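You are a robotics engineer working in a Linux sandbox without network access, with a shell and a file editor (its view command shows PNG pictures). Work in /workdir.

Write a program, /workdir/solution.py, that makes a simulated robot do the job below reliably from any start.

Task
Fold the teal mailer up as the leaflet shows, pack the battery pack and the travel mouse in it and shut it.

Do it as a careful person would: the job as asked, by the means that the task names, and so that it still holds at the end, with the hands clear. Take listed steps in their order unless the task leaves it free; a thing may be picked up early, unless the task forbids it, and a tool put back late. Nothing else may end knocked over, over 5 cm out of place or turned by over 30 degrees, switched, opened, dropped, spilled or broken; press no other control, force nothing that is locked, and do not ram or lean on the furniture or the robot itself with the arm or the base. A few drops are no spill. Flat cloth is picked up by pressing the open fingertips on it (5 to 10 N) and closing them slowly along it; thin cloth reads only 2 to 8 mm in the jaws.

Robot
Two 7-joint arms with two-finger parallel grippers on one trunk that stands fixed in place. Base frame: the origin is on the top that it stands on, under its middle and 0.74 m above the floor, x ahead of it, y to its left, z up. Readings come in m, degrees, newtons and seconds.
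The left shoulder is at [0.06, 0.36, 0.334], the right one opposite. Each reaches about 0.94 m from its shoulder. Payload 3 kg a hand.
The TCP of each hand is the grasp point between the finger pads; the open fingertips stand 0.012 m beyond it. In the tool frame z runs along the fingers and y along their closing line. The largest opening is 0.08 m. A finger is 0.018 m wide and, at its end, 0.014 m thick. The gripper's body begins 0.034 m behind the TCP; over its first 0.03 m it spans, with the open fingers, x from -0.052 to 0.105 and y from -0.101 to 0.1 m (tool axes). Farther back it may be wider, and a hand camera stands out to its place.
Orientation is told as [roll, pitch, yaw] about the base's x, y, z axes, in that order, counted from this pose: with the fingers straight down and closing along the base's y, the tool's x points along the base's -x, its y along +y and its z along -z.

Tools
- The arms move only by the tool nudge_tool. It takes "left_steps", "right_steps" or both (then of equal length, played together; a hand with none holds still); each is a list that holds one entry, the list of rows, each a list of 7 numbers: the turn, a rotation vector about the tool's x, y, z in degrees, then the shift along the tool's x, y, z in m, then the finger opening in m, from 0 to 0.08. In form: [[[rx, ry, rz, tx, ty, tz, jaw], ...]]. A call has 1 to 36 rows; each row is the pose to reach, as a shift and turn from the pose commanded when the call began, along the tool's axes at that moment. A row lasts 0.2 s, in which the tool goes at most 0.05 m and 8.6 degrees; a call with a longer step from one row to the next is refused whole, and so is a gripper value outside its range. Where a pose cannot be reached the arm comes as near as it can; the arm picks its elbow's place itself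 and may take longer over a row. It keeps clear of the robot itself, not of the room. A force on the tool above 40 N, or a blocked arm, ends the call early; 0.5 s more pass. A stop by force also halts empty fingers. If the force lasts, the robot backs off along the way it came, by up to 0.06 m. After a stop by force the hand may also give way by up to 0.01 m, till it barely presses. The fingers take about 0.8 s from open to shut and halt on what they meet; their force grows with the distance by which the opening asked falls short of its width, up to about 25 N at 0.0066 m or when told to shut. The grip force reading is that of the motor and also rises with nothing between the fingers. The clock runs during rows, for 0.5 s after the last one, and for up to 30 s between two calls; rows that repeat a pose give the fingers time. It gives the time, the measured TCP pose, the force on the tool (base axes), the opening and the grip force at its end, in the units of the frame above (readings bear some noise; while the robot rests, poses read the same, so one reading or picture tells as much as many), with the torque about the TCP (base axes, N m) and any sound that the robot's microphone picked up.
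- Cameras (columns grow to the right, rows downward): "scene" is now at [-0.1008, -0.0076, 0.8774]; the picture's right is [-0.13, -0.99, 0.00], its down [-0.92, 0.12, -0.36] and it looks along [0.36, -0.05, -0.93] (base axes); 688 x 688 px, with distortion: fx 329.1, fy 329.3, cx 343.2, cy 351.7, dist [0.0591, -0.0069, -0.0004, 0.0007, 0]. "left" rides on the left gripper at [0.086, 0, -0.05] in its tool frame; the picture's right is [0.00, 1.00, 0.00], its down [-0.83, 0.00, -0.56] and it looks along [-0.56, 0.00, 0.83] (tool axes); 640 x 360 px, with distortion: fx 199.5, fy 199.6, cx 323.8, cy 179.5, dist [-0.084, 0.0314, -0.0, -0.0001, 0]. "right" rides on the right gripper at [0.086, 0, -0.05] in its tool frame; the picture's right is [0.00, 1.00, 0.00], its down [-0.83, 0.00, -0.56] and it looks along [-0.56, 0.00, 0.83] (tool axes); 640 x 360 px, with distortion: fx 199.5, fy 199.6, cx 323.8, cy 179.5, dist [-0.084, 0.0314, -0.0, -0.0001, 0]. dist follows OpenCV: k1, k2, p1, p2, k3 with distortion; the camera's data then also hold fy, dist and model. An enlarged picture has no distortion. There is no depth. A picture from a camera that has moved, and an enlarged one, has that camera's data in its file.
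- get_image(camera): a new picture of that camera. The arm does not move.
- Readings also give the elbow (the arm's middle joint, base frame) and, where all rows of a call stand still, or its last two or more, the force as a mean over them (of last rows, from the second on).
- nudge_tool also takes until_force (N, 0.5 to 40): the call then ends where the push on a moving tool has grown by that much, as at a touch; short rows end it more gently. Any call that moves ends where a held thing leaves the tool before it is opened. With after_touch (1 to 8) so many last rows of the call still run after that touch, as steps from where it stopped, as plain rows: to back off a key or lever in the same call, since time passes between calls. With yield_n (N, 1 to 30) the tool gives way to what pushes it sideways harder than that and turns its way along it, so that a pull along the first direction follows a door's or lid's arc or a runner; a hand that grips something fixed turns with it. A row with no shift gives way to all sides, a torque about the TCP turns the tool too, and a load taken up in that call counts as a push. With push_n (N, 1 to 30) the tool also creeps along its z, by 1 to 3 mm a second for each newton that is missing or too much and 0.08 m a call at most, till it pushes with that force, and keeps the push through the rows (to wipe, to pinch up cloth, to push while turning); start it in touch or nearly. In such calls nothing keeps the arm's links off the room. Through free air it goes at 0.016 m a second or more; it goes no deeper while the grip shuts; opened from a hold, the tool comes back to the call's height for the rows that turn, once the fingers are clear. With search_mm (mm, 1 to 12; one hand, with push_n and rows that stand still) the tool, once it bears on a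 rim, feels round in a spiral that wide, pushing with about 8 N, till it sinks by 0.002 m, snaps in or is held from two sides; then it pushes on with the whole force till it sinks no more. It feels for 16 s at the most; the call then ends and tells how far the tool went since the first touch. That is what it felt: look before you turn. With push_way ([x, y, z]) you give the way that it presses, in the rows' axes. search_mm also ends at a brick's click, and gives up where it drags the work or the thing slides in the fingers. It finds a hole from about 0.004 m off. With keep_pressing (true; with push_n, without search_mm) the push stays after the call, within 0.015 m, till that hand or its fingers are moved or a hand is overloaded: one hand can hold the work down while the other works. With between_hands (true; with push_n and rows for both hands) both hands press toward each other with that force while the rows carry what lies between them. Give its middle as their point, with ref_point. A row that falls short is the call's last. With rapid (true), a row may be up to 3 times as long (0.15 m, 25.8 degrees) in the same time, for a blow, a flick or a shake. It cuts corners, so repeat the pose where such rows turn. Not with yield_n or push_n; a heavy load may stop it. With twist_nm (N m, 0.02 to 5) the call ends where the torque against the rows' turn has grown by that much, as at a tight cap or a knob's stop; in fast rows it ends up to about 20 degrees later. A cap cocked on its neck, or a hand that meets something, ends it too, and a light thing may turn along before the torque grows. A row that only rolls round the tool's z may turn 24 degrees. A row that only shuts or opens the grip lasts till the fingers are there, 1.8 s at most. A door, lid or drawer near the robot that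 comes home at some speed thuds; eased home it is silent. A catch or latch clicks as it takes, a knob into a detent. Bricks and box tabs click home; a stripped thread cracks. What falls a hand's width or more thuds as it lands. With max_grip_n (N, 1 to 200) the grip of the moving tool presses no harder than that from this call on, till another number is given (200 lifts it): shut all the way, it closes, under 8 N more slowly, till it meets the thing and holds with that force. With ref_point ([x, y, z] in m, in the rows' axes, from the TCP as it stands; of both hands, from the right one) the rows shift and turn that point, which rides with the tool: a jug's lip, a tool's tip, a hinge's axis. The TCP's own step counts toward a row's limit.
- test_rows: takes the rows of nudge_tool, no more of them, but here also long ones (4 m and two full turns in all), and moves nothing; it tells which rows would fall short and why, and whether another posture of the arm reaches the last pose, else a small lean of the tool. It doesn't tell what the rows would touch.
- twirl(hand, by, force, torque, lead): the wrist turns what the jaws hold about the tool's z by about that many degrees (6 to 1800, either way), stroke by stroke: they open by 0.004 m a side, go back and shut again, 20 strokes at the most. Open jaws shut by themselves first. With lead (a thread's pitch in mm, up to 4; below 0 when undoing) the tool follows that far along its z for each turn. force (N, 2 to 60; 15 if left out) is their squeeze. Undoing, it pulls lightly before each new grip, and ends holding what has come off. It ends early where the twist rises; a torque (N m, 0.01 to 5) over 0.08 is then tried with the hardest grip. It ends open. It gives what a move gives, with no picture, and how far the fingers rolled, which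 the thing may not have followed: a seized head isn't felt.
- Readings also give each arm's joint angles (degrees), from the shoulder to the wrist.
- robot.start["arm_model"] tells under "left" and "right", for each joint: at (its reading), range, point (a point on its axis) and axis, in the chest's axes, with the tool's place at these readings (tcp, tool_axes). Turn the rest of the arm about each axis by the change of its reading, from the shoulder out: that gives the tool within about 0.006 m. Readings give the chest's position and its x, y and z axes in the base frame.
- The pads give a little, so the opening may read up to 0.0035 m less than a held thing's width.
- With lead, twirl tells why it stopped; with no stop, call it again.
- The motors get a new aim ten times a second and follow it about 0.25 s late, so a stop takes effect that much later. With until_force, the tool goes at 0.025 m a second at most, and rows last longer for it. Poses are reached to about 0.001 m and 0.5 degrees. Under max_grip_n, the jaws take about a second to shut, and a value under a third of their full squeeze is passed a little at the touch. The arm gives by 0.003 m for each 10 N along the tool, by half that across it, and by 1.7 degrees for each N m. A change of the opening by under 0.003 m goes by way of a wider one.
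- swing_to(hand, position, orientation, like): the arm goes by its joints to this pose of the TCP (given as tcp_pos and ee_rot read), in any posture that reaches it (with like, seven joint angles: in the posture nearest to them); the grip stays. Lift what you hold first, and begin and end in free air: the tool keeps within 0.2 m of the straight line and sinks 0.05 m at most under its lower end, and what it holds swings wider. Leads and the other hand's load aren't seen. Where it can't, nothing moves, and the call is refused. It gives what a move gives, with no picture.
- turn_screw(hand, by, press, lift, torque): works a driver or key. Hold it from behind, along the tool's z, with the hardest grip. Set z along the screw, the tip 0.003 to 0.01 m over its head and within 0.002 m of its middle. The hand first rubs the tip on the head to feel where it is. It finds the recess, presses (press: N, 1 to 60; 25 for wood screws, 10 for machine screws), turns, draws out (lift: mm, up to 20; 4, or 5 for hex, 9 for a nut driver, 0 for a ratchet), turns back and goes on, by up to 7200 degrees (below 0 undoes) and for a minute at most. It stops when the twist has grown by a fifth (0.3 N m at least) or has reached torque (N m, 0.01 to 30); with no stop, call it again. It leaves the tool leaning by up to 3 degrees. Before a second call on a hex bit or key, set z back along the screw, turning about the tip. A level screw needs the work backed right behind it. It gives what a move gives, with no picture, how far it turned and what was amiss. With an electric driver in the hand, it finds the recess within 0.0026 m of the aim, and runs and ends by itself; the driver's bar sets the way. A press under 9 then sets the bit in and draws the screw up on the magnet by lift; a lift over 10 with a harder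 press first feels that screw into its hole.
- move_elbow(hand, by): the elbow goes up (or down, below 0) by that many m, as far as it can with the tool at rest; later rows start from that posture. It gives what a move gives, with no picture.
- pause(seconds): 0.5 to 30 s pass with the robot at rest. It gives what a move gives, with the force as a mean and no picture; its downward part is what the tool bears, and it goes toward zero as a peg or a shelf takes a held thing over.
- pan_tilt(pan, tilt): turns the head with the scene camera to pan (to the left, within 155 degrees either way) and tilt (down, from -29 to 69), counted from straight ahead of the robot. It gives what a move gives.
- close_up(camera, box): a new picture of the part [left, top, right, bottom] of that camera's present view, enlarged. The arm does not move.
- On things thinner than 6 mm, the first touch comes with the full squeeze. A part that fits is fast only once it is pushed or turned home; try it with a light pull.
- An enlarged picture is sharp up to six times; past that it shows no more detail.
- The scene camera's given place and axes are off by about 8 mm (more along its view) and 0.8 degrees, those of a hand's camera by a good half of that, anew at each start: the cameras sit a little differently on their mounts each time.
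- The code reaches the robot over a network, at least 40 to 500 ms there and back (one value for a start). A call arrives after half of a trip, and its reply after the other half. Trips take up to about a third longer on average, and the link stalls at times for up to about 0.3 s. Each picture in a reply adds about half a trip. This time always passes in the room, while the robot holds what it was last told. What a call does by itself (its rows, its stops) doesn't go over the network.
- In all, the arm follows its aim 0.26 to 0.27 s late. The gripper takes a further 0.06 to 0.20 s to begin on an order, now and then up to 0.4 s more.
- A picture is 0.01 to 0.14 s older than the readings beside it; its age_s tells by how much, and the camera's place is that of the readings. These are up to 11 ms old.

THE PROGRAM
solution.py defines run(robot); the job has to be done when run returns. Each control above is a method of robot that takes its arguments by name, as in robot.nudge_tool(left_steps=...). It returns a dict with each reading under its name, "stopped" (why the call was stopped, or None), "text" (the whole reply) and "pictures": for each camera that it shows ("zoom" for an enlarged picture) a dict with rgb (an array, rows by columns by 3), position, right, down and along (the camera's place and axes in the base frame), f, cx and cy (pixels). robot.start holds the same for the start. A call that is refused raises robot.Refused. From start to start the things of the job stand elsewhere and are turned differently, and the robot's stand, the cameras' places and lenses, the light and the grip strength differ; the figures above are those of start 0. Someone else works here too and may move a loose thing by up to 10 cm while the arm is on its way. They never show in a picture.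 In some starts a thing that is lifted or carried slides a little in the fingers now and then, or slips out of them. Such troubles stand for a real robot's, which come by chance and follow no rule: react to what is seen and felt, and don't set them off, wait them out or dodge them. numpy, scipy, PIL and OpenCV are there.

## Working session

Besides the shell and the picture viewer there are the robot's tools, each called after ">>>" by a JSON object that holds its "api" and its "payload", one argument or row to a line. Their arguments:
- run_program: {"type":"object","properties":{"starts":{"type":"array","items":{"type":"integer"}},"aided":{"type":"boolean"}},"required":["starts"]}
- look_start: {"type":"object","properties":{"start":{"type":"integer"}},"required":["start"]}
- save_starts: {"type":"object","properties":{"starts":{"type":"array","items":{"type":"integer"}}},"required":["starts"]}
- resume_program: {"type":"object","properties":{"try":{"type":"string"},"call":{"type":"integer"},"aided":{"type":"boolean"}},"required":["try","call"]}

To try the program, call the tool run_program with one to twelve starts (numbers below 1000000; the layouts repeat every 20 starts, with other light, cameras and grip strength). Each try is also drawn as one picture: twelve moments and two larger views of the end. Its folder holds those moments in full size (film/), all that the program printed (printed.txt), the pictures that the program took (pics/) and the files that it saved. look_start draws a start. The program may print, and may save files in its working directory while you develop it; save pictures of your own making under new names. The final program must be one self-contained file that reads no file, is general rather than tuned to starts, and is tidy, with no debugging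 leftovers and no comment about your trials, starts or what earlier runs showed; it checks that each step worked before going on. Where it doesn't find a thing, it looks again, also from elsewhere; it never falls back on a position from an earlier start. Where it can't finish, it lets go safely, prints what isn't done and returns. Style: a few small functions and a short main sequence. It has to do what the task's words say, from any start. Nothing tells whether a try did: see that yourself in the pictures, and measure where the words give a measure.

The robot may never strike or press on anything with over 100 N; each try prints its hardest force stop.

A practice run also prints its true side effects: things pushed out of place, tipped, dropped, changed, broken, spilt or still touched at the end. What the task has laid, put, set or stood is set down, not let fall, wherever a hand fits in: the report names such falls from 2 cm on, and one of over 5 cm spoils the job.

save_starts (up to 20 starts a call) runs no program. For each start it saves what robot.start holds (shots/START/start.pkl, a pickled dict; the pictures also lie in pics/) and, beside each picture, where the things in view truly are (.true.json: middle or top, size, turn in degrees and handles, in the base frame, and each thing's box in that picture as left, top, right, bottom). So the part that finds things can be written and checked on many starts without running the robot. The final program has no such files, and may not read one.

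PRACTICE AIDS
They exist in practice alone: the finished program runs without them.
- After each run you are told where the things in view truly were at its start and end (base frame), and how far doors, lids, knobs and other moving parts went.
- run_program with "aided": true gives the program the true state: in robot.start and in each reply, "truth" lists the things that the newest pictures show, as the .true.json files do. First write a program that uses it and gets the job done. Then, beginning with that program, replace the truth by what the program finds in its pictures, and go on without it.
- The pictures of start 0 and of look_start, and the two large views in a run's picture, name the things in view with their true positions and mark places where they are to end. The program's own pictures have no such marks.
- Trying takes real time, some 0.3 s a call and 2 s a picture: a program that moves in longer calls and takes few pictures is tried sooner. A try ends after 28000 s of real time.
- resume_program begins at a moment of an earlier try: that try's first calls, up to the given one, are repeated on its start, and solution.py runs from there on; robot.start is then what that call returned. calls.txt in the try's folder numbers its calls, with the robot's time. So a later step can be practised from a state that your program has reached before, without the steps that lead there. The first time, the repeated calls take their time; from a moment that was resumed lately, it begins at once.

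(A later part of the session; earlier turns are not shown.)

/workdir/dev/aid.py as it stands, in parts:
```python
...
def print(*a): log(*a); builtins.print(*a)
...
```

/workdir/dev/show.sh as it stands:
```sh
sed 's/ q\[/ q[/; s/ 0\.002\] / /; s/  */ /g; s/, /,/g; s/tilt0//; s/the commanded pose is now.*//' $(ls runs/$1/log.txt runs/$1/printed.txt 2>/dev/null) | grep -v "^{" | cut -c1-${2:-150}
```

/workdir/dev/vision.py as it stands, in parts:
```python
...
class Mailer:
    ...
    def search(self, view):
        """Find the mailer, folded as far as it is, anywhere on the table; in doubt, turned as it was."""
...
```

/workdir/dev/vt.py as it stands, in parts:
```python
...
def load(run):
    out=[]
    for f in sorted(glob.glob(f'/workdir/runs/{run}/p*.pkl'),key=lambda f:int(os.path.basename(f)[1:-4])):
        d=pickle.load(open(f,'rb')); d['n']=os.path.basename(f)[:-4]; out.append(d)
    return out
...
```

>>> {"api": "run_program", "payload": {
  "starts": [26,34],
  "aided": true
}}

```text
start 26: the program ran to its end; ended at 1160 s after 544 calls; force stops 2, the hardest at 40 N; side effects: none; picture: runs/079_start26/film.png
truly, at the start (base frame, m): teal mailer middle [0.138, -0.151, 0.002], turned -74.0 degrees; battery pack middle [0.279, -0.453, 0.008], turned -140.0 degrees; teal mailer inside top [0.142, -0.15, 0.003], turned -74.0 degrees; travel mouse middle [0.115, 0.177, 0.013], turned -86.0 degrees; keypad leaflet middle [0.639, -0.19, 0.133], turned -90.0 degrees; mailer leaflet middle [0.639, 0.24, 0.133], turned -90.0 degrees; teal mailer tuck flap middle [0.373, -0.086, 0.002], turned to -0.0 degrees (shut 90.0, open 0.0); teal mailer lid middle [0.297, -0.107, 0.002], turned to -0.0 degrees (shut 90.0, open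 0.0); teal mailer left lid wing middle [0.271, -0.009, 0.002], turned to 0.0 degrees (shut 90.0, open 0.0); teal mailer right lid wing middle [0.325, -0.204, 0.002], turned to 0.0 degrees (shut 90.0, open 0.0)
truly, at the end (base frame, m): teal mailer middle [0.397, 0.003, 0.002], turned -91.0 degrees; red trackball ball middle [0.24, 0.294, 0.024], turned 5.0 degrees; mailer leaflet middle [0.645, 0.24, 0.133], turned -88.0 degrees; small white dish middle [0.24, 0.294, 0.01], turned 5.0 degrees; keypad leaflet middle [0.648, -0.203, 0.133], turned -91.0 degrees; teal mailer left wall top middle [0.398, 0.091, 0.061], turned to 89.3 degrees (shut 90.0, open 0.0); blue test plug middle [0.408, 0.545, 0.006], turned -90.0 degrees; teal mailer right wall top middle [0.396, -0.085, 0.061], turned to 88.3 degrees (shut 90.0, open 0.0); teal mailer left outer wall middle [0.398, 0.094, 0.031], turned to 89.5 degrees (shut 90.0, open 0.0); teal mailer right outer wall middle [0.396, -0.088, 0.031], turned to 89.5 degrees (shut 90.0, open 0.0); teal mailer left inner wall middle [0.398, 0.087, 0.032], turned to 90.0 degrees (shut 90.0, open 0.0); teal mailer left lid wing middle [0.399, 0.081, 0.037], turned to 94.9 degrees (shut 90.0, open 0.0); teal mailer right inner wall middle [0.396, -0.081, 0.032], turned to 91.0 degrees (shut 90.0, open 0.0); teal mailer right lid wing middle [0.397, -0.073, 0.037], turned to 99.4 degrees (shut 90.0, open 0.0); blue test lead middle [0.309, 0.587, 0.003]; blue test plug middle [0.408, 0.629, 0.006], turned -90.0 degrees
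truly, parts that move: teal mailer tuck flap turns from 90 (shut) to 0 (open) degrees: -0 at the start, -8.2 to 109.2 on the way, 88 at the end; teal mailer lid turns from 90 (shut) to 0 (open) degrees: -0 at the start, -6.7 to 91.7 on the way, 91.5 at the end; teal mailer left lid wing turns from 90 (shut) to 0 (open) degrees: 0 at the start, -0.1 to 169.5 on the way, 94.9 at the end; teal mailer right lid wing turns from 90 (shut) to 0 (open) degrees: 0 at the start, -0.1 to 169.1 on the way, 99.4 at the end; teal mailer right back ear turns from 90 (shut) to 0 (open) degrees: 0 at the start, 0 to 164.4 on the way, 89.4 at the end; teal mailer right inner wall turns from 90 (shut) to 0 (open) degrees: 0 at the start, 0 to 111.3 on the way, 91 at the end; teal mailer right wall top turns from 90 (shut) to 0 (open) degrees: 0 at the start, -0.4 to 91.4 on the way, 88.3 at the end; teal mailer right outer wall turns from 90 (shut) to 0 (open) degrees: -0 at the start, -0.3 to 90.5 on the way, 89.5 at the end
The mailer is folded, packed and shut.

start 34: the program ran to its end; ended at 1066 s after 519 calls; force stops 2, the hardest at 40 N; side effects: none; picture: runs/079_start34/film.png
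truly, at the start (base frame, m): teal mailer middle [0.029, -0.159, 0.002], turned -91.0 degrees; battery pack middle [0.305, -0.357, 0.008], turned 94.0 degrees; teal mailer inside top [0.033, -0.159, 0.003], turned -91.0 degrees; travel mouse middle [0.238, 0.229, 0.013], turned -172.0 degrees; keypad leaflet middle [0.639, -0.19, 0.133], turned -90.0 degrees; trackball leaflet middle [0.639, -0.62, 0.133], turned -90.0 degrees; mailer leaflet middle [0.642, 0.249, 0.133], turned -92.0 degrees; teal mailer right lid wing middle [0.194, -0.262, 0.002], turned to 0.0 degrees (shut 90.0, open 0.0); teal mailer right back ear middle [0.11, -0.271, 0.002], turned to 0.0 degrees (shut 90.0, open 0.0); teal mailer tuck flap middle [0.273, -0.162, 0.002], turned to -0.0 degrees (shut 90.0, open 0.0)
truly, at the end (base frame, m): teal mailer middle [0.399, -0.001, 0.002], turned -90.0 degrees; red trackball ball middle [0.272, 0.327, 0.024], turned 1.0 degrees; small white dish middle [0.272, 0.327, 0.01], turned 1.0 degrees; mailer leaflet middle [0.651, 0.248, 0.133], turned -90.0 degrees; keypad leaflet middle [0.651, -0.205, 0.133], turned -91.0 degrees; teal mailer right wall top middle [0.399, -0.089, 0.061], turned to 88.3 degrees (shut 90.0, open 0.0); teal mailer left wall top middle [0.399, 0.087, 0.061], turned to 89.2 degrees (shut 90.0, open 0.0); blue test plug middle [0.408, 0.545, 0.006], turned -90.0 degrees; teal mailer right outer wall middle [0.399, -0.092, 0.031], turned to 89.5 degrees (shut 90.0, open 0.0); teal mailer left outer wall middle [0.399, 0.09, 0.031], turned to 89.5 degrees (shut 90.0, open 0.0); teal mailer right inner wall middle [0.399, -0.085, 0.032], turned to 91.0 degrees (shut 90.0, open 0.0); teal mailer left inner wall middle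 [0.399, 0.083, 0.032], turned to 90.1 degrees (shut 90.0, open 0.0); teal mailer right lid wing middle [0.401, -0.077, 0.037], turned to 99.3 degrees (shut 90.0, open 0.0); teal mailer left lid wing middle [0.401, 0.077, 0.037], turned to 95.2 degrees (shut 90.0, open 0.0); blue test lead middle [0.31, 0.587, 0.003]; blue test plug middle [0.408, 0.629, 0.006], turned -90.0 degrees
truly, parts that move: teal mailer right lid wing turns from 90 (shut) to 0 (open) degrees: 0 at the start, -0.1 to 168.7 on the way, 99.3 at the end; teal mailer right back ear turns from 90 (shut) to 0 (open) degrees: 0 at the start, 0 to 166.2 on the way, 89.4 at the end; teal mailer tuck flap turns from 90 (shut) to 0 (open) degrees: -0 at the start, -8.4 to 109.8 on the way, 87.6 at the end; teal mailer lid turns from 90 (shut) to 0 (open) degrees: -0 at the start, -7.4 to 92.1 on the way, 91.9 at the end; teal mailer back wall turns from 90 (shut) to 0 (open) degrees: -0 at the start, -0.1 to 92.5 on the way, 90.6 at the end; teal mailer left lid wing turns from 90 (shut) to 0 (open) degrees: 0 at the start, -0.1 to 169.1 on the way, 95.2 at the end; teal mailer left back ear turns from 90 (shut) to 0 (open) degrees: 0 at the start, 0 to 165.6 on the way, 89.8 at the end; teal mailer left outer wall turns from 90 (shut) to 0 (open) degrees: -0 at the start, -0 to 90.4 on the way, 89.5 at the end
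The mailer is folded, packed and shut.
```

```bash
cd /workdir; cp solution.py dev/sol_079.py; cp dev/steps.py dev/steps_079.py; cp dev/job.py dev/job_079.py; sh dev/show.sh 079_start26 150 | sed 's/ q\[.*//' | sed -n '1,/== the right side/p' | grep -v "^jaw\|^sq\|^palm\|^seat"
```

```text
== finding the mailer 0.0 #0
edge 0.544 [ 138. -150.6 285.5]
== clearing the work area 30.3 #17
 find p01 battery pack 0.00 [ 0.278 -0.454] 39 err [0.9 0.2] -1
 find p02 travel mouse 0.00 [0.116 0.179] 184 err [1.4 1.9] -0
 find p03 battery pack 0.00 [ 0.278 -0.454] 39 err [1.1 0.2] -1
 find p04 travel mouse 0.00 [0.116 0.179] 184 err [1.4 1.8] -0
 close travel mouse 0.98 [0.114 0.177] 3 err [-0.5 0.4] -1
item t=51 r p[0.1224,0.1773,0.0211] d[ 0.7 -0.5 0.4] F[-0.6,0.8,1.0] g0.0504
shifted t=62 r p[0.3937,-0.3314,0.0219] d[0.6 0.8 0.7] F[0.5,1.3,-0.3] g0.0504
 find p05 travel mouse 0.00 [ 0.392 -0.324] -74 err [-0.9 0.2] 1
== the front wall 68.3 #43
 p06 LOOK t=68 #46 [0.75] FW~-0 err[-0.4 0.2 -0.1] | @[0.138,-0.151] -74
dragged t=94 l p[0.2742,-0.0285,0.0181] d[ 0.2 -0.4 2.1] F[-2.1,-2.8,8.4] g0.08
 p07 LOOK t=101 #56 [0.15,0.78] FW~-0 err[-0.8 0.1 0. ] | @[0.21,-0.071] -76
dragged t=123 l p[0.3087,0.0106,0.018] d[ 0. -0.5 2.5] F[-3.6,-3.3,10.6] g0.08
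 p08 LOOK t=129 #65 [0.18,0.81] FW~-0 err[-0.4 -0. 0.1] | @[0.247,-0.019] -78
near t=155 r p[0.1135,-0.0141,0.0125] d[-0.2 0. -1.4] F[0.1,-0.7,-0.4] g0.0
push t=159 r p[0.1242,-0.0131,0.0142] d[-1.7 -0.5 0.5] F[-11.1,-3.6,1.7] g0.0
lifted t=165 r p[0.1645,-0.0002,0.0556] d[-0. -0.1 0.2] F[-0.1,-0.7,0.8] g0.0
 p09 r @[0.252,-0.02] -77
push t=172 r p[0.13,-0.0104,0.0203] d[ 0.1 -0.1 -0.2] F[0.3,-0.4,-0.8] g0.0
levered t=174 r p[0.1467,-0.0071,0.0343] d[-0. -0. -0.] F[-0.1,-0.1,-0.1] g0.0
 p10 r @[0.252,-0.02] -77
folded t=178 r p[0.1987,0.0025,0.0544] d[0. 0. 0.] F[0.3,0.7,0.2] g0.0
 p11 l @[0.252,-0.02] -77
 p12 LOOK t=188 #90 [0.81] FW~0 err[-0.3 0.6 -0.2] | @[0.251,-0.019] -77
 p13 LOOK t=188 #93 [0.81] FW~0 err[-0.3 0.5 -0.2] | @[0.251,-0.019] -77
near t=211 r p[0.1178,-0.0167,0.0132] d[-0.5 -0.2 -0.7] F[0.2,-0.2,-0.5] g0.0
push t=216 r p[0.1283,-0.015,0.0135] d[-1.6 -0.7 0.9] F[-10.4,-4.7,3.1] g0.0
lifted t=222 r p[0.1426,-0.0089,0.0528] d[-0.9 -0.6 0.3] F[-6.2,-3.9,1.1] g0.0
 p14 r FW=39 @[0.257,-0.02] -76
push t=229 r p[0.1315,-0.0135,0.0217] d[-0.8 -0.1 0.6] F[-5.4,-0.9,1.9] g0.0
levered t=231 r p[0.1365,-0.0124,0.0349] d[-0.9 0.1 0.1] F[-5.8,0.4,0.3] g0.0
 p15 r FW=29 @[0.257,-0.02] -76
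folded t=235 r p[0.1998,0.0027,0.0557] d[-0.6 -0.2 0.6] F[-3.3,-1.5,1.4] g0.0
 p16 l FW=111 @[0.257,-0.02] -76
 p17 LOOK t=245 #118 [0.65] FW~56 err[-0.3 0.1 -0. ] | @[0.256,-0.019] -76
grip t=256 r p[0.2083,-0.0558,0.0433] d[0.7 0.5 1.3] F[0.4,0.2,6.4] g0.0025
down t=259 r p[0.2368,-0.0325,0.0433] d[-0.7 0.1 1.3] F[-0.4,0.1,0.8] g0.0025
 p18 LOOK t=265 #129 [0.67] FW~57 err[-0.5 0.5 0.2] | @[0.275,0.024] -55
folded t=287 r p[0.2705,-0.0196,0.0387] d[-2.6 -3.7 3.2] F[-12.3,-14.7,13.8] g0.0
 p19 r FW=142 LFE=-9 RFE=-9 @[0.279,0.024] -54
 p20 LOOK t=316 #141 [0.37,0.37] FW~88 err[-0.7 -0.1 -0.2] !RFE+9 | FW=88 LFE=-11 RFE=-11 @[0.279,0.024] -54
== the ears 315.9 #141
peg t=335 r p[0.2846,-0.0422,0.029] d[-0.3 0.2 0.8] F[0.6,-0.4,1.2] g0.0
 p21 r FW=78 RFE=162 @[0.279,0.024] -54
near t=346 r p[0.4309,-0.0562,0.0128] d[-0.1 0.1 -1.1] F[-0.6,-0.7,0.9] g0.0
push t=350 r p[0.4257,-0.0495,0.0135] d[ 0.6 -1.4 0.1] F[4.0,-9.3,0.4] g0.0
lifted t=357 r p[0.4226,-0.0393,0.0461] d[ 0.2 -0.9 0.8] F[0.5,-6.3,2.9] g0.0
 p22 r RBE=41 RFE=86 @[0.278,0.025] -54
push t=363 r p[0.4258,-0.0477,0.0186] d[ 0.5 -0.7 0.3] F[2.9,-4.4,0.4] g0.0
levered t=366 r p[0.4232,-0.0434,0.0305] d[ 0.2 -0.4 0.5] F[1.2,-2.4,1.5] g0.0
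 p23 r RBE=32 @[0.278,0.025] -54
 p24 r RBE=164 @[0.278,0.025] -55
 p25 LOOK t=378 #166 [0.65] RFE~87 RBE~87 err[ 0.2 -0.2 0.1] | RBE=86 @[0.278,0.025] -54
 p26 LOOK t=386 #171 [0.78] err[ 0.7 0.5 -0.5] | @[0.277,0.025] -54
grip t=396 r p[0.2476,-0.0281,0.042] d[0.9 0. 0. ] F[0.8,-0.3,0.3] g0.0025
down t=400 r p[0.2085,-0.0077,0.0424] d[-0.3 0.7 0.4] F[0.4,0.4,-0.2] g0.0025
 p27 LOOK t=408 #182 [0.83] FW~88 err[-0.1 0.1 -0.4] | @[0.268,-0.017] -125
peg t=434 l p[0.2733,0.0496,0.028] d[-0.5 -0.5 -0.2] F[0.1,-0.5,-0.5] g0.0
 p28 l LFE=163 @[0.268,-0.017] -125
ELBOW 441 [0.2705,0.4255,0.5748] [-37 35 66 142 -40 32 -64]
near t=445 l p[0.4199,0.0654,0.0133] d[ 0.1 0.3 -0.6] F[-0.4,-0.4,0.7] g0.0
push t=449 l p[0.4142,0.0578,0.0135] d[0.6 1.3 0.1] F[4.3,8.5,0.4] g0.0
lifted t=455 l p[0.4113,0.0483,0.0459] d[0.4 0.7 0.7] F[1.6,4.7,2.1] g0.0
 p29 l LBE=40 LFE=86 @[0.267,-0.018] -125
push t=462 l p[0.4141,0.0565,0.0176] d[0.4 0.8 0.6] F[2.5,4.9,1.6] g0.0
levered t=464 l p[0.411,0.0518,0.0296] d[0.3 0.5 0.6] F[2.0,3.1,1.8] g0.0
 p30 l LBE=33 @[0.267,-0.018] -125
 p31 l LBE=165 @[0.267,-0.018] -125
 p32 LOOK t=477 #211 [0.65] LFE~87 LBE~87 err[-0.9 -0.1 -0.2] | LBE=87 @[0.267,-0.018] -125
== the back wall and the left side 484.3 #212
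 p33 LOOK t=484 #215 [0.71] err[-0.7 -0. -0.1] | @[0.267,-0.018] -125
grip t=495 r p[0.2077,-0.0061,0.0422] d[ 0.4 -0.4 0.2] F[-0.6,1.3,-0.3] g0.0025
 p34 l FW=83 @[0.265,-0.017] -125 tilt7
 p35 l FW=90 LIW=4 LOW=8 LWT=4 @[0.265,-0.017] -125
up t=515 l p[0.3231,0.0712,0.1173] d[ 0.1 -0.3 -0.5] F[0.4,0.8,-0.6] g0.0
 p36 l LFE=89 LIW=6 LOW=85 LWT=7 @[0.265,-0.017] -125
 p37 l LFE=86 LIW=1 LOW=41 LWT=1 @[0.266,-0.017] -125
 p38 LOOK t=519 #233 [0.35,0.35] LOW~41 err[-1.2 -0.7 -0.1] | @[0.266,-0.017] -125
down t=530 r p[0.2084,0.1006,0.0426] d[-0.1 0.9 0.6] F[0.3,1.3,1.4] g0.0025
 p39 LOOK t=538 #241 [0.73] FW~88 err[-1.4 0.2 0. ] | FW=88 @[0.266,0.089] -125
grip t=557 l p[0.3931,0.1078,0.0435] d[-1. -0.1 -1. ] F[0.8,0.8,0.3] g0.0024
back t=561 l p[0.3475,0.1429,0.0592] d[ 3.5 -0.1 2.9] F[10.6,3.5,5.6] g0.0028
 p40 r BW=44 LBE=90 @[0.256,0.097] -122
 p41 LOOK t=567 #256 [0.57] BW~16 err[-1. 1. -0.3] | BW=16 LBE=87 @[0.259,0.094] -123
lid t=588 l p[0.2763,0.0591,0.2095] d[0.4 0.6 0.1] F[1.7,-0.3,-0.1] g0.0026
 p42 r BW=92 lid=7 tuck=-8 @[0.259,0.095] -123 tilt1
 p43 LOOK t=592 #268 [0.37,0.36] err[-0.6 0.3 -0.2] | @[0.259,0.094] -123 tilt1
ear3 t=607 r p[0.2204,-0.0322,0.0596] d[-1.8 0.3 5.5] F[-5.6,2.8,18.5] g0.08
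 p44 r lid=1 RBE=102 tuck=0 @[0.256,0.094] -121
eased t=615 r p[0.2256,-0.0359,0.0626] d[-1. 0.1 3.6] F[-2.6,1.0,12.4] g0.0799
 p45 r BW=85 lid=-7 RBE=101 tuck=-2 @[0.26,0.093] -123
 p46 LOOK t=615 #281 [0.47,0.47] BW~84 err[-0.9 -0.6 0.1] | @[0.26,0.093] -123
90 t=633 l p[0.3076,0.1882,0.1224] d[-1.4 -0.4 -1. ] F[-0.4,0.1,0.2] g0.0
 p47 l LBE=89 LFE=89 LIW=4 LOW=86 LWT=4 @[0.259,0.093] -122
over t=638 l p[0.2882,0.1569,0.0742] d[-0.7 -0.6 -0.4] F[-0.9,0.1,1.5] g0.0604
 p48 l LIW=10 LOW=90 LWT=81 @[0.258,0.093] -122
145 t=641 l p[0.2927,0.1618,0.0398] d[ 0.4 -0.9 0.2] F[0.4,0.3,3.3] g0.0312
 p49 l LBE=93 LIW=49 LWT=98 @[0.258,0.093] -121
 p50 LOOK t=641 #292 [0.42,0.42] err[-0.6 0.4 -0.1] !LWT-12 | @[0.258,0.093] -122
 p51 l LBE=89 LIW=59 RBE=106 @[0.257,0.092] -121
 p52 l LIW=101 LWT=72 @[0.257,0.092] -121
 p53 l LIW=108 RBE=103 @[0.258,0.092] -121
 p54 LOOK t=655 #301 [0.41,0.41] err[-0.7 -0.5 0.1] | @[0.258,0.092] -121
TXT 665.7 heard: click,click
 p55 l LIW=98 LWT=82 @[0.258,0.093] -121
 p56 l LIW=90 LWT=90 @[0.258,0.092] -121
 p57 l @[0.258,0.092] -121
== the right side 681.5 #311
```

View /workdir/runs/079_start26/film.png

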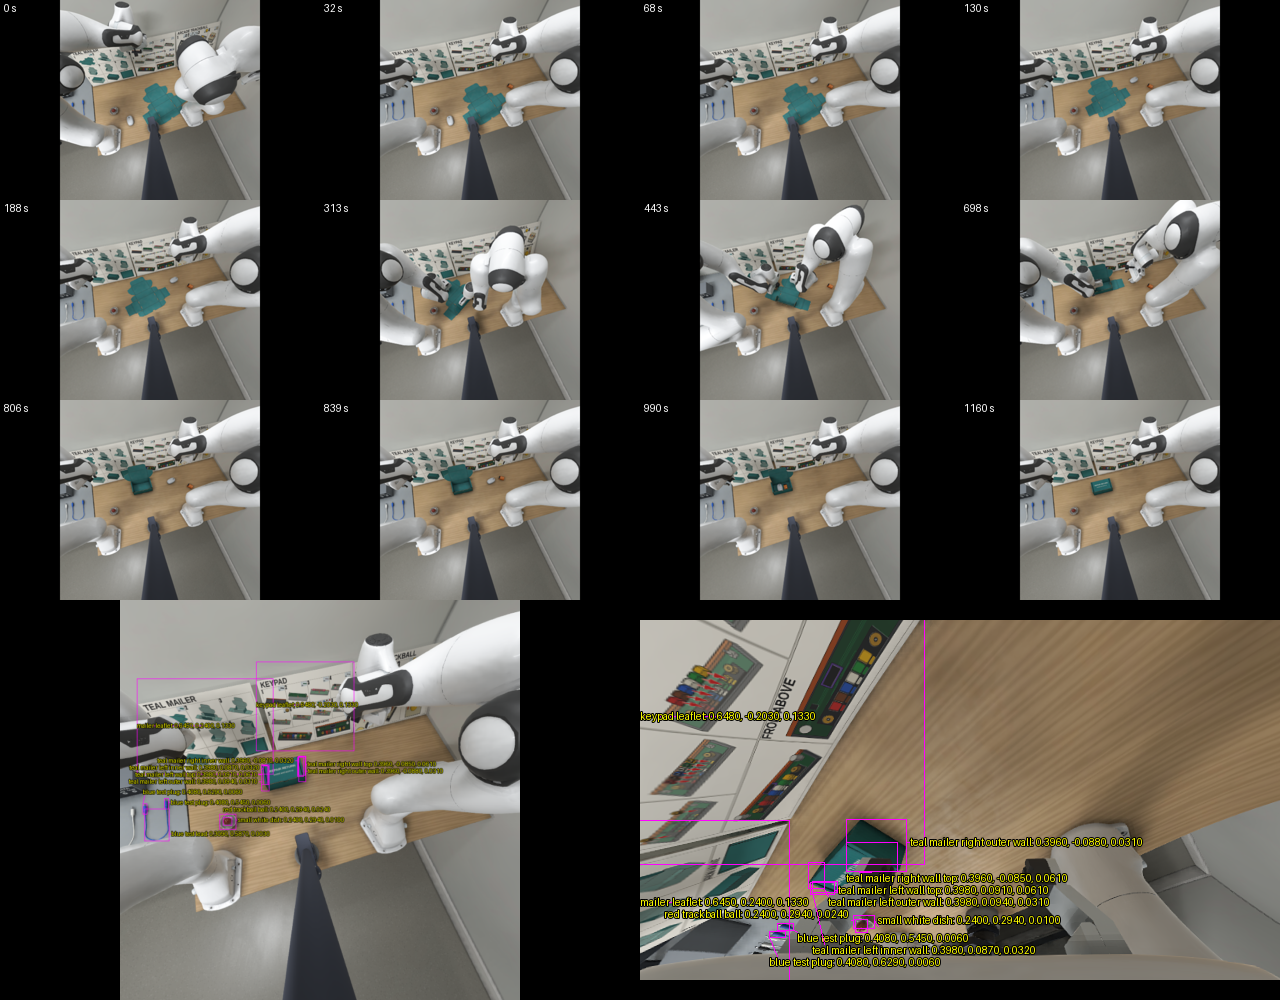

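```bash
cd /workdir; cat > dev/moved.py <<'EOF'
import sys,glob,pickle,re,numpy as np
for d in sys.argv[1:]:
    last={}
    for f in sorted(glob.glob(f'runs/{d}/p*.pkl'),key=lambda f:int(re.search(r'p(\d+)\.pkl',f)[1])):
        P=pickle.load(open(f,'rb'))
        for t in P['truth']:
            n=t['name']
            if 'teal' in n or n in('battery pack','travel mouse') or 'centre' not in t: continue
            c=np.array(t['centre'])
            if n in last and np.abs(c-last[n][0]).max()>.0015: print(d,last[n][1],'->',f.split('/')[-1],round(P['reply']['time_s']),n,(c-last[n][0]).round(3))
            last[n]=c,f.split('/')[-1]
EOF
python dev/moved.py 079_start26 079_start34; sh dev/show.sh 079_start26 150 | sed 's/ q\[.*//' | sed -n '/== the right side/,$p' | grep -v "^jaw\|^sq\|^palm\|^seat\|^wing"
```

```text
079_start26 p26.pkl -> p27.pkl 408 mailer leaflet [0.006 0.    0.   ]
079_start26 p26.pkl -> p27.pkl 408 keypad leaflet [ 0.008 -0.013  0.   ]
079_start34 p07.pkl -> p08.pkl 123 blue test plug [ 0.    -0.084  0.   ]
079_start34 p13.pkl -> p14.pkl 222 keypad leaflet [0.002 0.    0.   ]
079_start34 p22.pkl -> p23.pkl 359 mailer leaflet [ 0.009 -0.001  0.   ]
079_start34 p22.pkl -> p23.pkl 359 keypad leaflet [ 0.01  -0.015  0.   ]
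== the right side 681.5 #311
 p58 LOOK t=683 #315 [0.53] err[-0. -0.1 -0.1] | @[0.258,0.093] -121
down t=691 l p[0.3903,0.0882,0.0441] d[0.3 0.7 2.1] F[0.7,-1.0,-0.8] g0.0094
 p59 LOOK t=691 #322 [0.53] err[ 0.4 1.5 -0.5] | RBE=86 @[0.4,0.001] -90
STOP 700.4 #324 nudge_tool stopped in row 6 (right hand): the force on the tool passed its limit at 40 N (the readings are from after the stop); 
 p60 r @[0.398,0.0] -90 tilt1
 p61 r RIW=4 ROW=9 RWT=5 @[0.4,-0.001] -90
up t=714 r p[0.3945,-0.1044,0.1181] d[-0.2 -0.3 0.3] F[0.6,-0.6,-0.1] g0.0001
 p62 r RBE=89 RFE=89 RIW=6 ROW=86 RWT=7 @[0.4,-0.001] -90
 p63 r RIW=1 RWT=1 @[0.4,-0.001] -90
 p64 LOOK t=718 #337 [0.51] ROW~42 err[-1.2 1. -0.4] | @[0.4,-0.001] -90
top t=730 l p[0.3967,0.1344,0.0672] d[-0.7 0.8 4.9] F[-3.6,2.9,16.2] g0.0793
 p65 l LBE=91 @[0.401,-0.001] -90
 p66 LOOK t=730 #345 [0.59] err[-0.6 0.1 -0.3] | @[0.401,-0.001] -90
90 t=742 r p[0.3905,-0.1068,0.1235] d[-0. -0.3 0.1] F[0.8,-0.5,-0.2] g0.0001
 p67 r RIW=3 RWT=4 @[0.4,-0.001] -90
over t=746 r p[0.3918,-0.0698,0.0756] d[ 1.1 -0.3 1. ] F[0.0,-0.3,1.6] g0.0598
 p68 r RIW=10 ROW=90 RWT=80 @[0.4,-0.002] -90
STOP 749.6 #352 nudge_tool stopped in row 10 (left hand): the force on the tool passed its limit at 40 N (the readings are from after the stop); 
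STOP 751.3 #353 nudge_tool stopped in row 1 (right hand): the held thing left the tool; 
145 t=751 r p[0.391,-0.0762,0.0415] d[0. 0. 0.] F[0.1,0.0,1.4] g0.0331
 p69 r FW=87 LBE=89 RBE=92 RIW=53 RWT=91 @[0.4,0.0] -91
 p70 LOOK t=751 #357 [0.34,0.14] err[-0.9 0.4 -0.4] | @[0.4,0.0] -91
 p71 r RBE=90 RIW=64 @[0.399,0.001] -92
 p72 r RIW=101 RWT=72 @[0.399,-92
 p73 r RIW=110 RWT=71 @[0.399,-91
 p74 LOOK t=766 #366 [0.37,0.18] err[-1. 0.4 -0.8] | @[0.399,-91
 p75 r RIW=111 RWT=69 @[0.399,-91
TXT 782.6 heard: click,click
 p76 r RIW=94 RWT=87 @[0.4,-91
 p77 r RFE=91 RIW=90 RWT=89 @[0.4,-91
== packing the battery pack 803.6 #379
 p78 LOOK t=804 #382 [0.64] err[-0.3 -1.4 -0.3] | @[0.4,-91
 find p79 travel mouse 0.00 [ 0.391 -0.293] 106 err [-1.1 -0.3] 1
 find p80 battery pack 0.00 [ 0.279 -0.454] 39 err [0.6 0.4] -1
 close battery pack 0.86 [ 0.277 -0.453] 220 err [ 1.9 -0.9] -0
item t=822 r p[0.2795,-0.4572,0.0188] d[-0.1 -0.5 -0.3] F[0.7,0.7,-0.2] g0.0531
shifted t=827 r p[0.3942,-0.4079,0.0196] d[1. 0.9 0. ] F[1.0,-0.3,-0.4] g0.0531
 p81 LOOK t=833 #402 [0.64] err[-0.3 -1.3 -0.3] | @[0.4,-91
 find p82 travel mouse 0.00 [ 0.391 -0.293] 106 err [-1.2 -0.4] 1
 find p83 battery pack 0.00 [ 0.39 -0.407] 55 err [ 0.8 -0.2] 0
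 close battery pack 0.73 [ 0.48 -0.45] 41 err [0.9 0.1] -1
 close battery pack 0.79 [ 0.48 -0.449] 41 err [ 0.7 -0.8] -1
item t=860 r p[0.4797,-0.4493,0.0187] d[-0.2 -0.4 -0.1] F[-1.2,-0.2,0.3] g0.0311
 p84 LOOK t=860 #423 [0.61] err[ 0.1 -1.3 -0.3] | @[0.4,-91
 p85 r RFE=89 @[0.4,-91
in t=873 r p[0.4007,-0.0303,0.0306] d[ 0.7 0.8 -0.2] F[0.8,-0.9,0.3] g0.0311
 p86 LOOK t=883 #432 [0.64] err[-0.3 -1.3 -0.3] | @[0.4,-91
== packing the travel mouse 883.0 #433
 p87 LOOK t=883 #436 [0.64] err[-0.4 -1.3 -0.4] | @[0.4,-91
 find p88 travel mouse 0.00 [ 0.391 -0.293] 106 err [-1.1 -0.5] 1
 close travel mouse 0.92 [ 0.39 -0.293] 104 err [-1.1 -1.6] -1
item t=903 r p[0.3904,-0.2936,0.0208] d[ 0.2 -0.3 -0.5] F[-0.7,0.8,-0.6] g0.0498
 p89 LOOK t=903 #448 [0.6] err[ 0.1 -1.3 -0.4] | @[0.4,-91
 p90 r @[0.4,-91
in t=915 r p[0.4007,0.0232,0.0334] d[-0.6 -0.6 0.1] F[0.0,-0.7,-0.4] g0.0498
 p91 LOOK t=926 #457 [0.66] err[-0.3 -1.1 -0.5] | @[0.4,-91
== the left wing 925.6 #458
 p92 LOOK t=926 #461 [0.66] lid~-11 LW~-2 tuck~-0 err[-0.2 -1.1 -0.4] | @[0.4,-91
grip t=945 r p[0.3427,-0.0382,0.0475] d[ 0.8 0.2 -1. ] F[1.3,0.5,0.3] g0.0028
 p93 l FW=91 LW=90 lid=6 @[0.397,0.003] -91 tilt1
 p94 l LW=170 lid=3 @[0.398,-92
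 p95 l BW=88 LW=100 lid=0 @[0.398,0.003] -91
 p96 LOOK t=989 #481 [0.61] lid~3 LW~102 tuck~-3 err[ 0.9 0.8 -0.1] | @[0.398,0.003] -91
== the tuck and the right wing 989.3 #481
 p97 LOOK t=989 #484 [0.61] lid~3 RW~0 tuck~-3 err[ 0.9 0.8 -0.1] | @[0.398,0.003] -91
grip t=1010 l p[0.3444,0.0459,0.0482] d[ 0.8 0.8 -0.3] F[0.3,-0.5,1.0] g0.0029
tuck t=1022 r p[0.4509,-0.0558,0.1967] d[ 0.4 0.6 -0.2] F[0.4,-0.5,-0.9] g0.0027
 p98 r lid=2 @[0.398,-91
twisted t=1028 r p[0.4428,-0.0556,0.1764] d[3.2 0.5 8.9] F[3.0,-3.6,20.3] g0.0047
 p99 r BW=84 LW=97 lid=-6 tuck=85 @[0.399,0.003] -91 tilt3
 p100 r lid=0 tuck=43 @[0.399,0.003] -91
 p101 r lid=6 RW=89 tuck=38 @[0.398,-91 tilt1
 p102 r RW=169 @[0.4,0.003] -90 tilt1
 p103 r BW=88 lid=1 RW=100 @[0.399,0.003] -91
 p104 LOOK t=1074 #514 [0.63] lid~2 RW~101 tuck~38 err[0.6 1.2 0.1] | LW=95 @[0.399,0.003] -91
== shutting the lid 1074.2 #514
hold t=1093 l p[0.39,0.0989,0.0732] d[-0.4 0.6 3.3] F[-2.6,-0.5,20.6] g0.0
 p105 l @[0.399,0.003] -91
48 t=1104 r p[0.3834,0.0174,0.1225] d[ 0.9 -0.2 -0.1] F[0.1,-0.4,2.5] g0.0745
 p106 l BW=91 lid=45 tuck=64 @[0.399,0.003] -91
113 t=1110 r p[0.3851,0.0173,0.1088] d[-0.2 -0.3 0.8] F[-2.8,-0.2,2.7] g0.0525
 p107 l BW=90 lid=50 tuck=109 @[0.399,0.003] -91
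76 t=1115 r p[0.3744,0.0178,0.0836] d[1.7 0. 2. ] F[1.2,1.1,4.0] g0.0523
 p108 l lid=71 @[0.399,0.003] -91
80 t=1118 r p[0.3649,0.0172,0.0835] d[ 1.8 -0.7 1.1] F[0.9,-0.4,2.6] g0.0725
 p109 l BW=91 lid=76 tuck=101 @[0.399,0.003] -91
90 t=1126 r p[0.3637,0.0174,0.0738] d[ 1. -0.4 4.2] F[6.1,-2.6,13.8] g0.0729
 p110 l FW=90 lid=92 tuck=88 @[0.399,0.003] -91
 p111 l @[0.397,0.003] -91
 p112 LOOK t=1159 #544 [0.42,0.42] lid~88 err[0.4 1.6 0.3] | @[0.397,0.003] -91
The mailer is folded,packed and shut.
The mailer is folded,packed and shut.
```

```bash
cd /workdir; sh dev/show.sh 079_start34 150 | sed 's/ q\[.*//' | grep "STOP\|TXT\|REFUSED\|^==\|FW=\|^back\|BW=\|^ear3\|dragged\|^near\|^push\|^lifted" | head -70
```

```text
== finding the mailer 0.0 #0
== clearing the work area 30.3 #17
== the front wall 59.3 #42
dragged t=84 l p[0.3187,-0.0899,0.0178] d[-0. -0.4 2.8] F[-4.2,-2.9,11.8] g0.0798
dragged t=116 l p[0.3017,-0.0228,0.0179] d[-0.1 -0.3 2.6] F[-4.5,-2.3,11.1] g0.0799
dragged t=144 l p[0.3119,-0.0203,0.0179] d[-0.2 -0.4 3.1] F[-5.5,-2.7,13.3] g0.0796
near t=170 r p[0.1292,0.0092,0.0143] d[ 0.8 -0.5 0.4] F[-0.5,0.7,-0.2] g0.0001
push t=174 r p[0.1393,0.0085,0.013] d[-1.4 -0.1 -0.2] F[-9.1,-0.5,-0.5] g0.0001
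lifted t=181 r p[0.1544,0.0109,0.0518] d[-1.1 -0.3 0.3] F[-7.4,-2.2,1.3] g0.0001
 p10 r FW=39 @[0.262,-0.03] -92
push t=187 r p[0.1427,0.0098,0.0212] d[-0.5 -0.1 0.2] F[-3.3,-0.5,0.6] g0.0001
 p11 r FW=29 @[0.262,-0.03] -92
 p12 l FW=111 @[0.262,-0.03] -92
STOP 213.2 #102 nudge_tool stopped in row 1 (right hand): the force on the tool passed its limit at 40 N (the readings are from after the stop); 
STOP 216.4 #104 nudge_tool stopped in row 3 (right hand): the force on the tool passed its limit at 40 N (the readings are from after the stop); 
 p15 r FW=142 LFE=-8 RFE=-8 @[0.281,0.026] -55
 p16 LOOK t=272 #122 [0.37,0.37] FW~89 err[0.9 0.2 0.2] !RFE+12 | FW=88 LFE=-12 RFE=-12 @[0.281,0.026] -55
== the ears 271.9 #122
 p17 r FW=79 RFE=162 @[0.281,0.026] -55
near t=300 r p[0.4318,-0.0572,0.0129] d[-0.4 0.7 -1. ] F[-0.5,-0.6,0.3] g0.0
push t=304 r p[0.4261,-0.0505,0.0144] d[ 0.5 -0.9 0.1] F[3.5,-5.7,0.5] g0.0
lifted t=310 r p[0.4233,-0.0403,0.0464] d[ 0.4 -0.7 0.7] F[1.5,-4.7,2.1] g0.0
push t=317 r p[0.4266,-0.0493,0.0187] d[ 0.3 -0.8 0.5] F[1.6,-5.0,1.3] g0.0
near t=395 l p[0.4223,0.0636,0.0135] d[-0.3 -0.3 -0.4] F[-0.2,0.1,1.3] g0.0001
push t=399 l p[0.4168,0.0568,0.0132] d[0.8 1.1 0.2] F[5.0,7.5,0.7] g0.0001
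lifted t=405 l p[0.4142,0.0467,0.0463] d[0.6 0.6 1. ] F[3.0,3.8,2.9] g0.0001
push t=411 l p[0.4169,0.0542,0.0182] d[0.3 0.8 0.6] F[1.4,4.8,1.5] g0.0001
== the back wall and the left side 432.6 #193
 p30 l FW=83 @[0.269,-0.018] -125 tilt7
 p31 l FW=90 LIW=3 LOW=8 LWT=4 @[0.268,-0.018] -125
 p35 LOOK t=485 #222 [0.75] FW~89 err[0.6 0.7 0.4] | FW=89 @[0.27,0.092] -125
back t=508 l p[0.3528,0.1445,0.0605] d[5.8 0.1 4.2] F[10.5,1.5,9.0] g0.0024
 p36 r BW=44 LBE=90 @[0.261,0.098] -122
 p37 LOOK t=512 #237 [0.59] BW~15 err[-0. 0.4 -0.1] | BW=16 LBE=86 @[0.264,0.096] -123
 p38 r BW=92 LBE=88 lid=7 tuck=-8 @[0.264,0.096] -123
ear3 t=550 r p[0.2269,-0.0297,0.0598] d[-1.6 0.3 5.7] F[-4.2,3.2,19.5] g0.0799
 p41 r BW=84 LBE=86 lid=-7 RBE=104 tuck=-2 @[0.262,0.096] -122
 p49 l FW=87 LIW=107 LWT=73 @[0.26,0.094] -120
TXT 603.6 heard: click,click
== the right side 618.5 #292
TXT 715.7 heard: click,click
== packing the battery pack 736.3 #359
== packing the travel mouse 802.4 #407
== the left wing 837.9 #432
 p89 l FW=91 LW=91 lid=6 @[0.401,0.0] -90 tilt1
 p91 l BW=88 LW=100 @[0.401,0.0] -90
== the tuck and the right wing 898.3 #455
 p95 r BW=84 LW=97 lid=-7 tuck=86 @[0.401,-0.001] -90 tilt3
 p99 r BW=87 lid=2 RW=100 @[0.401,-0.001] -90 tilt1
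== shutting the lid 982.8 #488
 p102 l BW=91 lid=44 tuck=67 @[0.401,-0.001] -90
STOP 1021.9 #501 nudge_tool stopped in row 16 (right hand): the held thing left the tool; 
```

```bash
cd /workdir; sh dev/show.sh 079_start34 200 | sed -n '/^folded t=19/,/== the ears/p'; sed -n 98,108p runs/079_start34/calls.txt | cut -c1-220
```

```text
folded t=193 r p[0.2125,0.0069,0.0556] d[-0.5 -0. 0.4] F[-2.5,-0.1,1.0] g0.0001 q[109 18 -41 155 -43 9 -64]
 p12 l FW=111 @[0.262,-0.03] -92
 p13 LOOK t=202 #99 [0.65] FW~56 err[-0.1 0.4 -0. ] | @[0.261,-0.03] -92
STOP 213.2 #102 nudge_tool stopped in row 1 (right hand): the force on the tool passed its limit at 40 N (the readings are from after the stop); 
grip t=213 r p[0.2051,-0.054,0.0457] d[0. 0. 0.] F[-0.8,0.4,1.3] g0.0025 q[ 64 11 0 165 -2 4 -22]
STOP 216.4 #104 nudge_tool stopped in row 3 (right hand): the force on the tool passed its limit at 40 N (the readings are from after the stop); 
down t=216 r p[0.2409,-0.0318,0.0457] d[0. 0. 0.] F[0.7,0.1,0.0] g0.0022 q[ 52 14 6 159 -12 7 -55]
 p14 LOOK t=222 #110 [0.67] FW~56 err[ 0.7 0.3 -0.1] | @[0.28,0.026] -55
folded t=243 r p[0.2755,-0.0175,0.0415] d[-2.9 -2.5 6. ] F[-6.7,-10.6,19.3] g0.0 q[ 83 21 -22 160 -3 -12 32]
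 p15 r FW=142 LFE=-8 RFE=-8 @[0.281,0.026] -55
 p16 LOOK t=272 #122 [0.37,0.37] FW~89 err[0.9 0.2 0.2] !RFE+12 | FW=88 LFE=-12 RFE=-12 @[0.281,0.026] -55
== the ears 271.9 #122
98 202.7 s get_image
99 202.8 s get_image
100 208.9 s swing_to
101 211.9 s nudge_tool
102 213.2 s nudge_tool
103 215.1 s nudge_tool
104 216.4 s nudge_tool
105 217.9 s nudge_tool
106 219.5 s nudge_tool
107 222.0 s swing_to
108 222.1 s close_up
```

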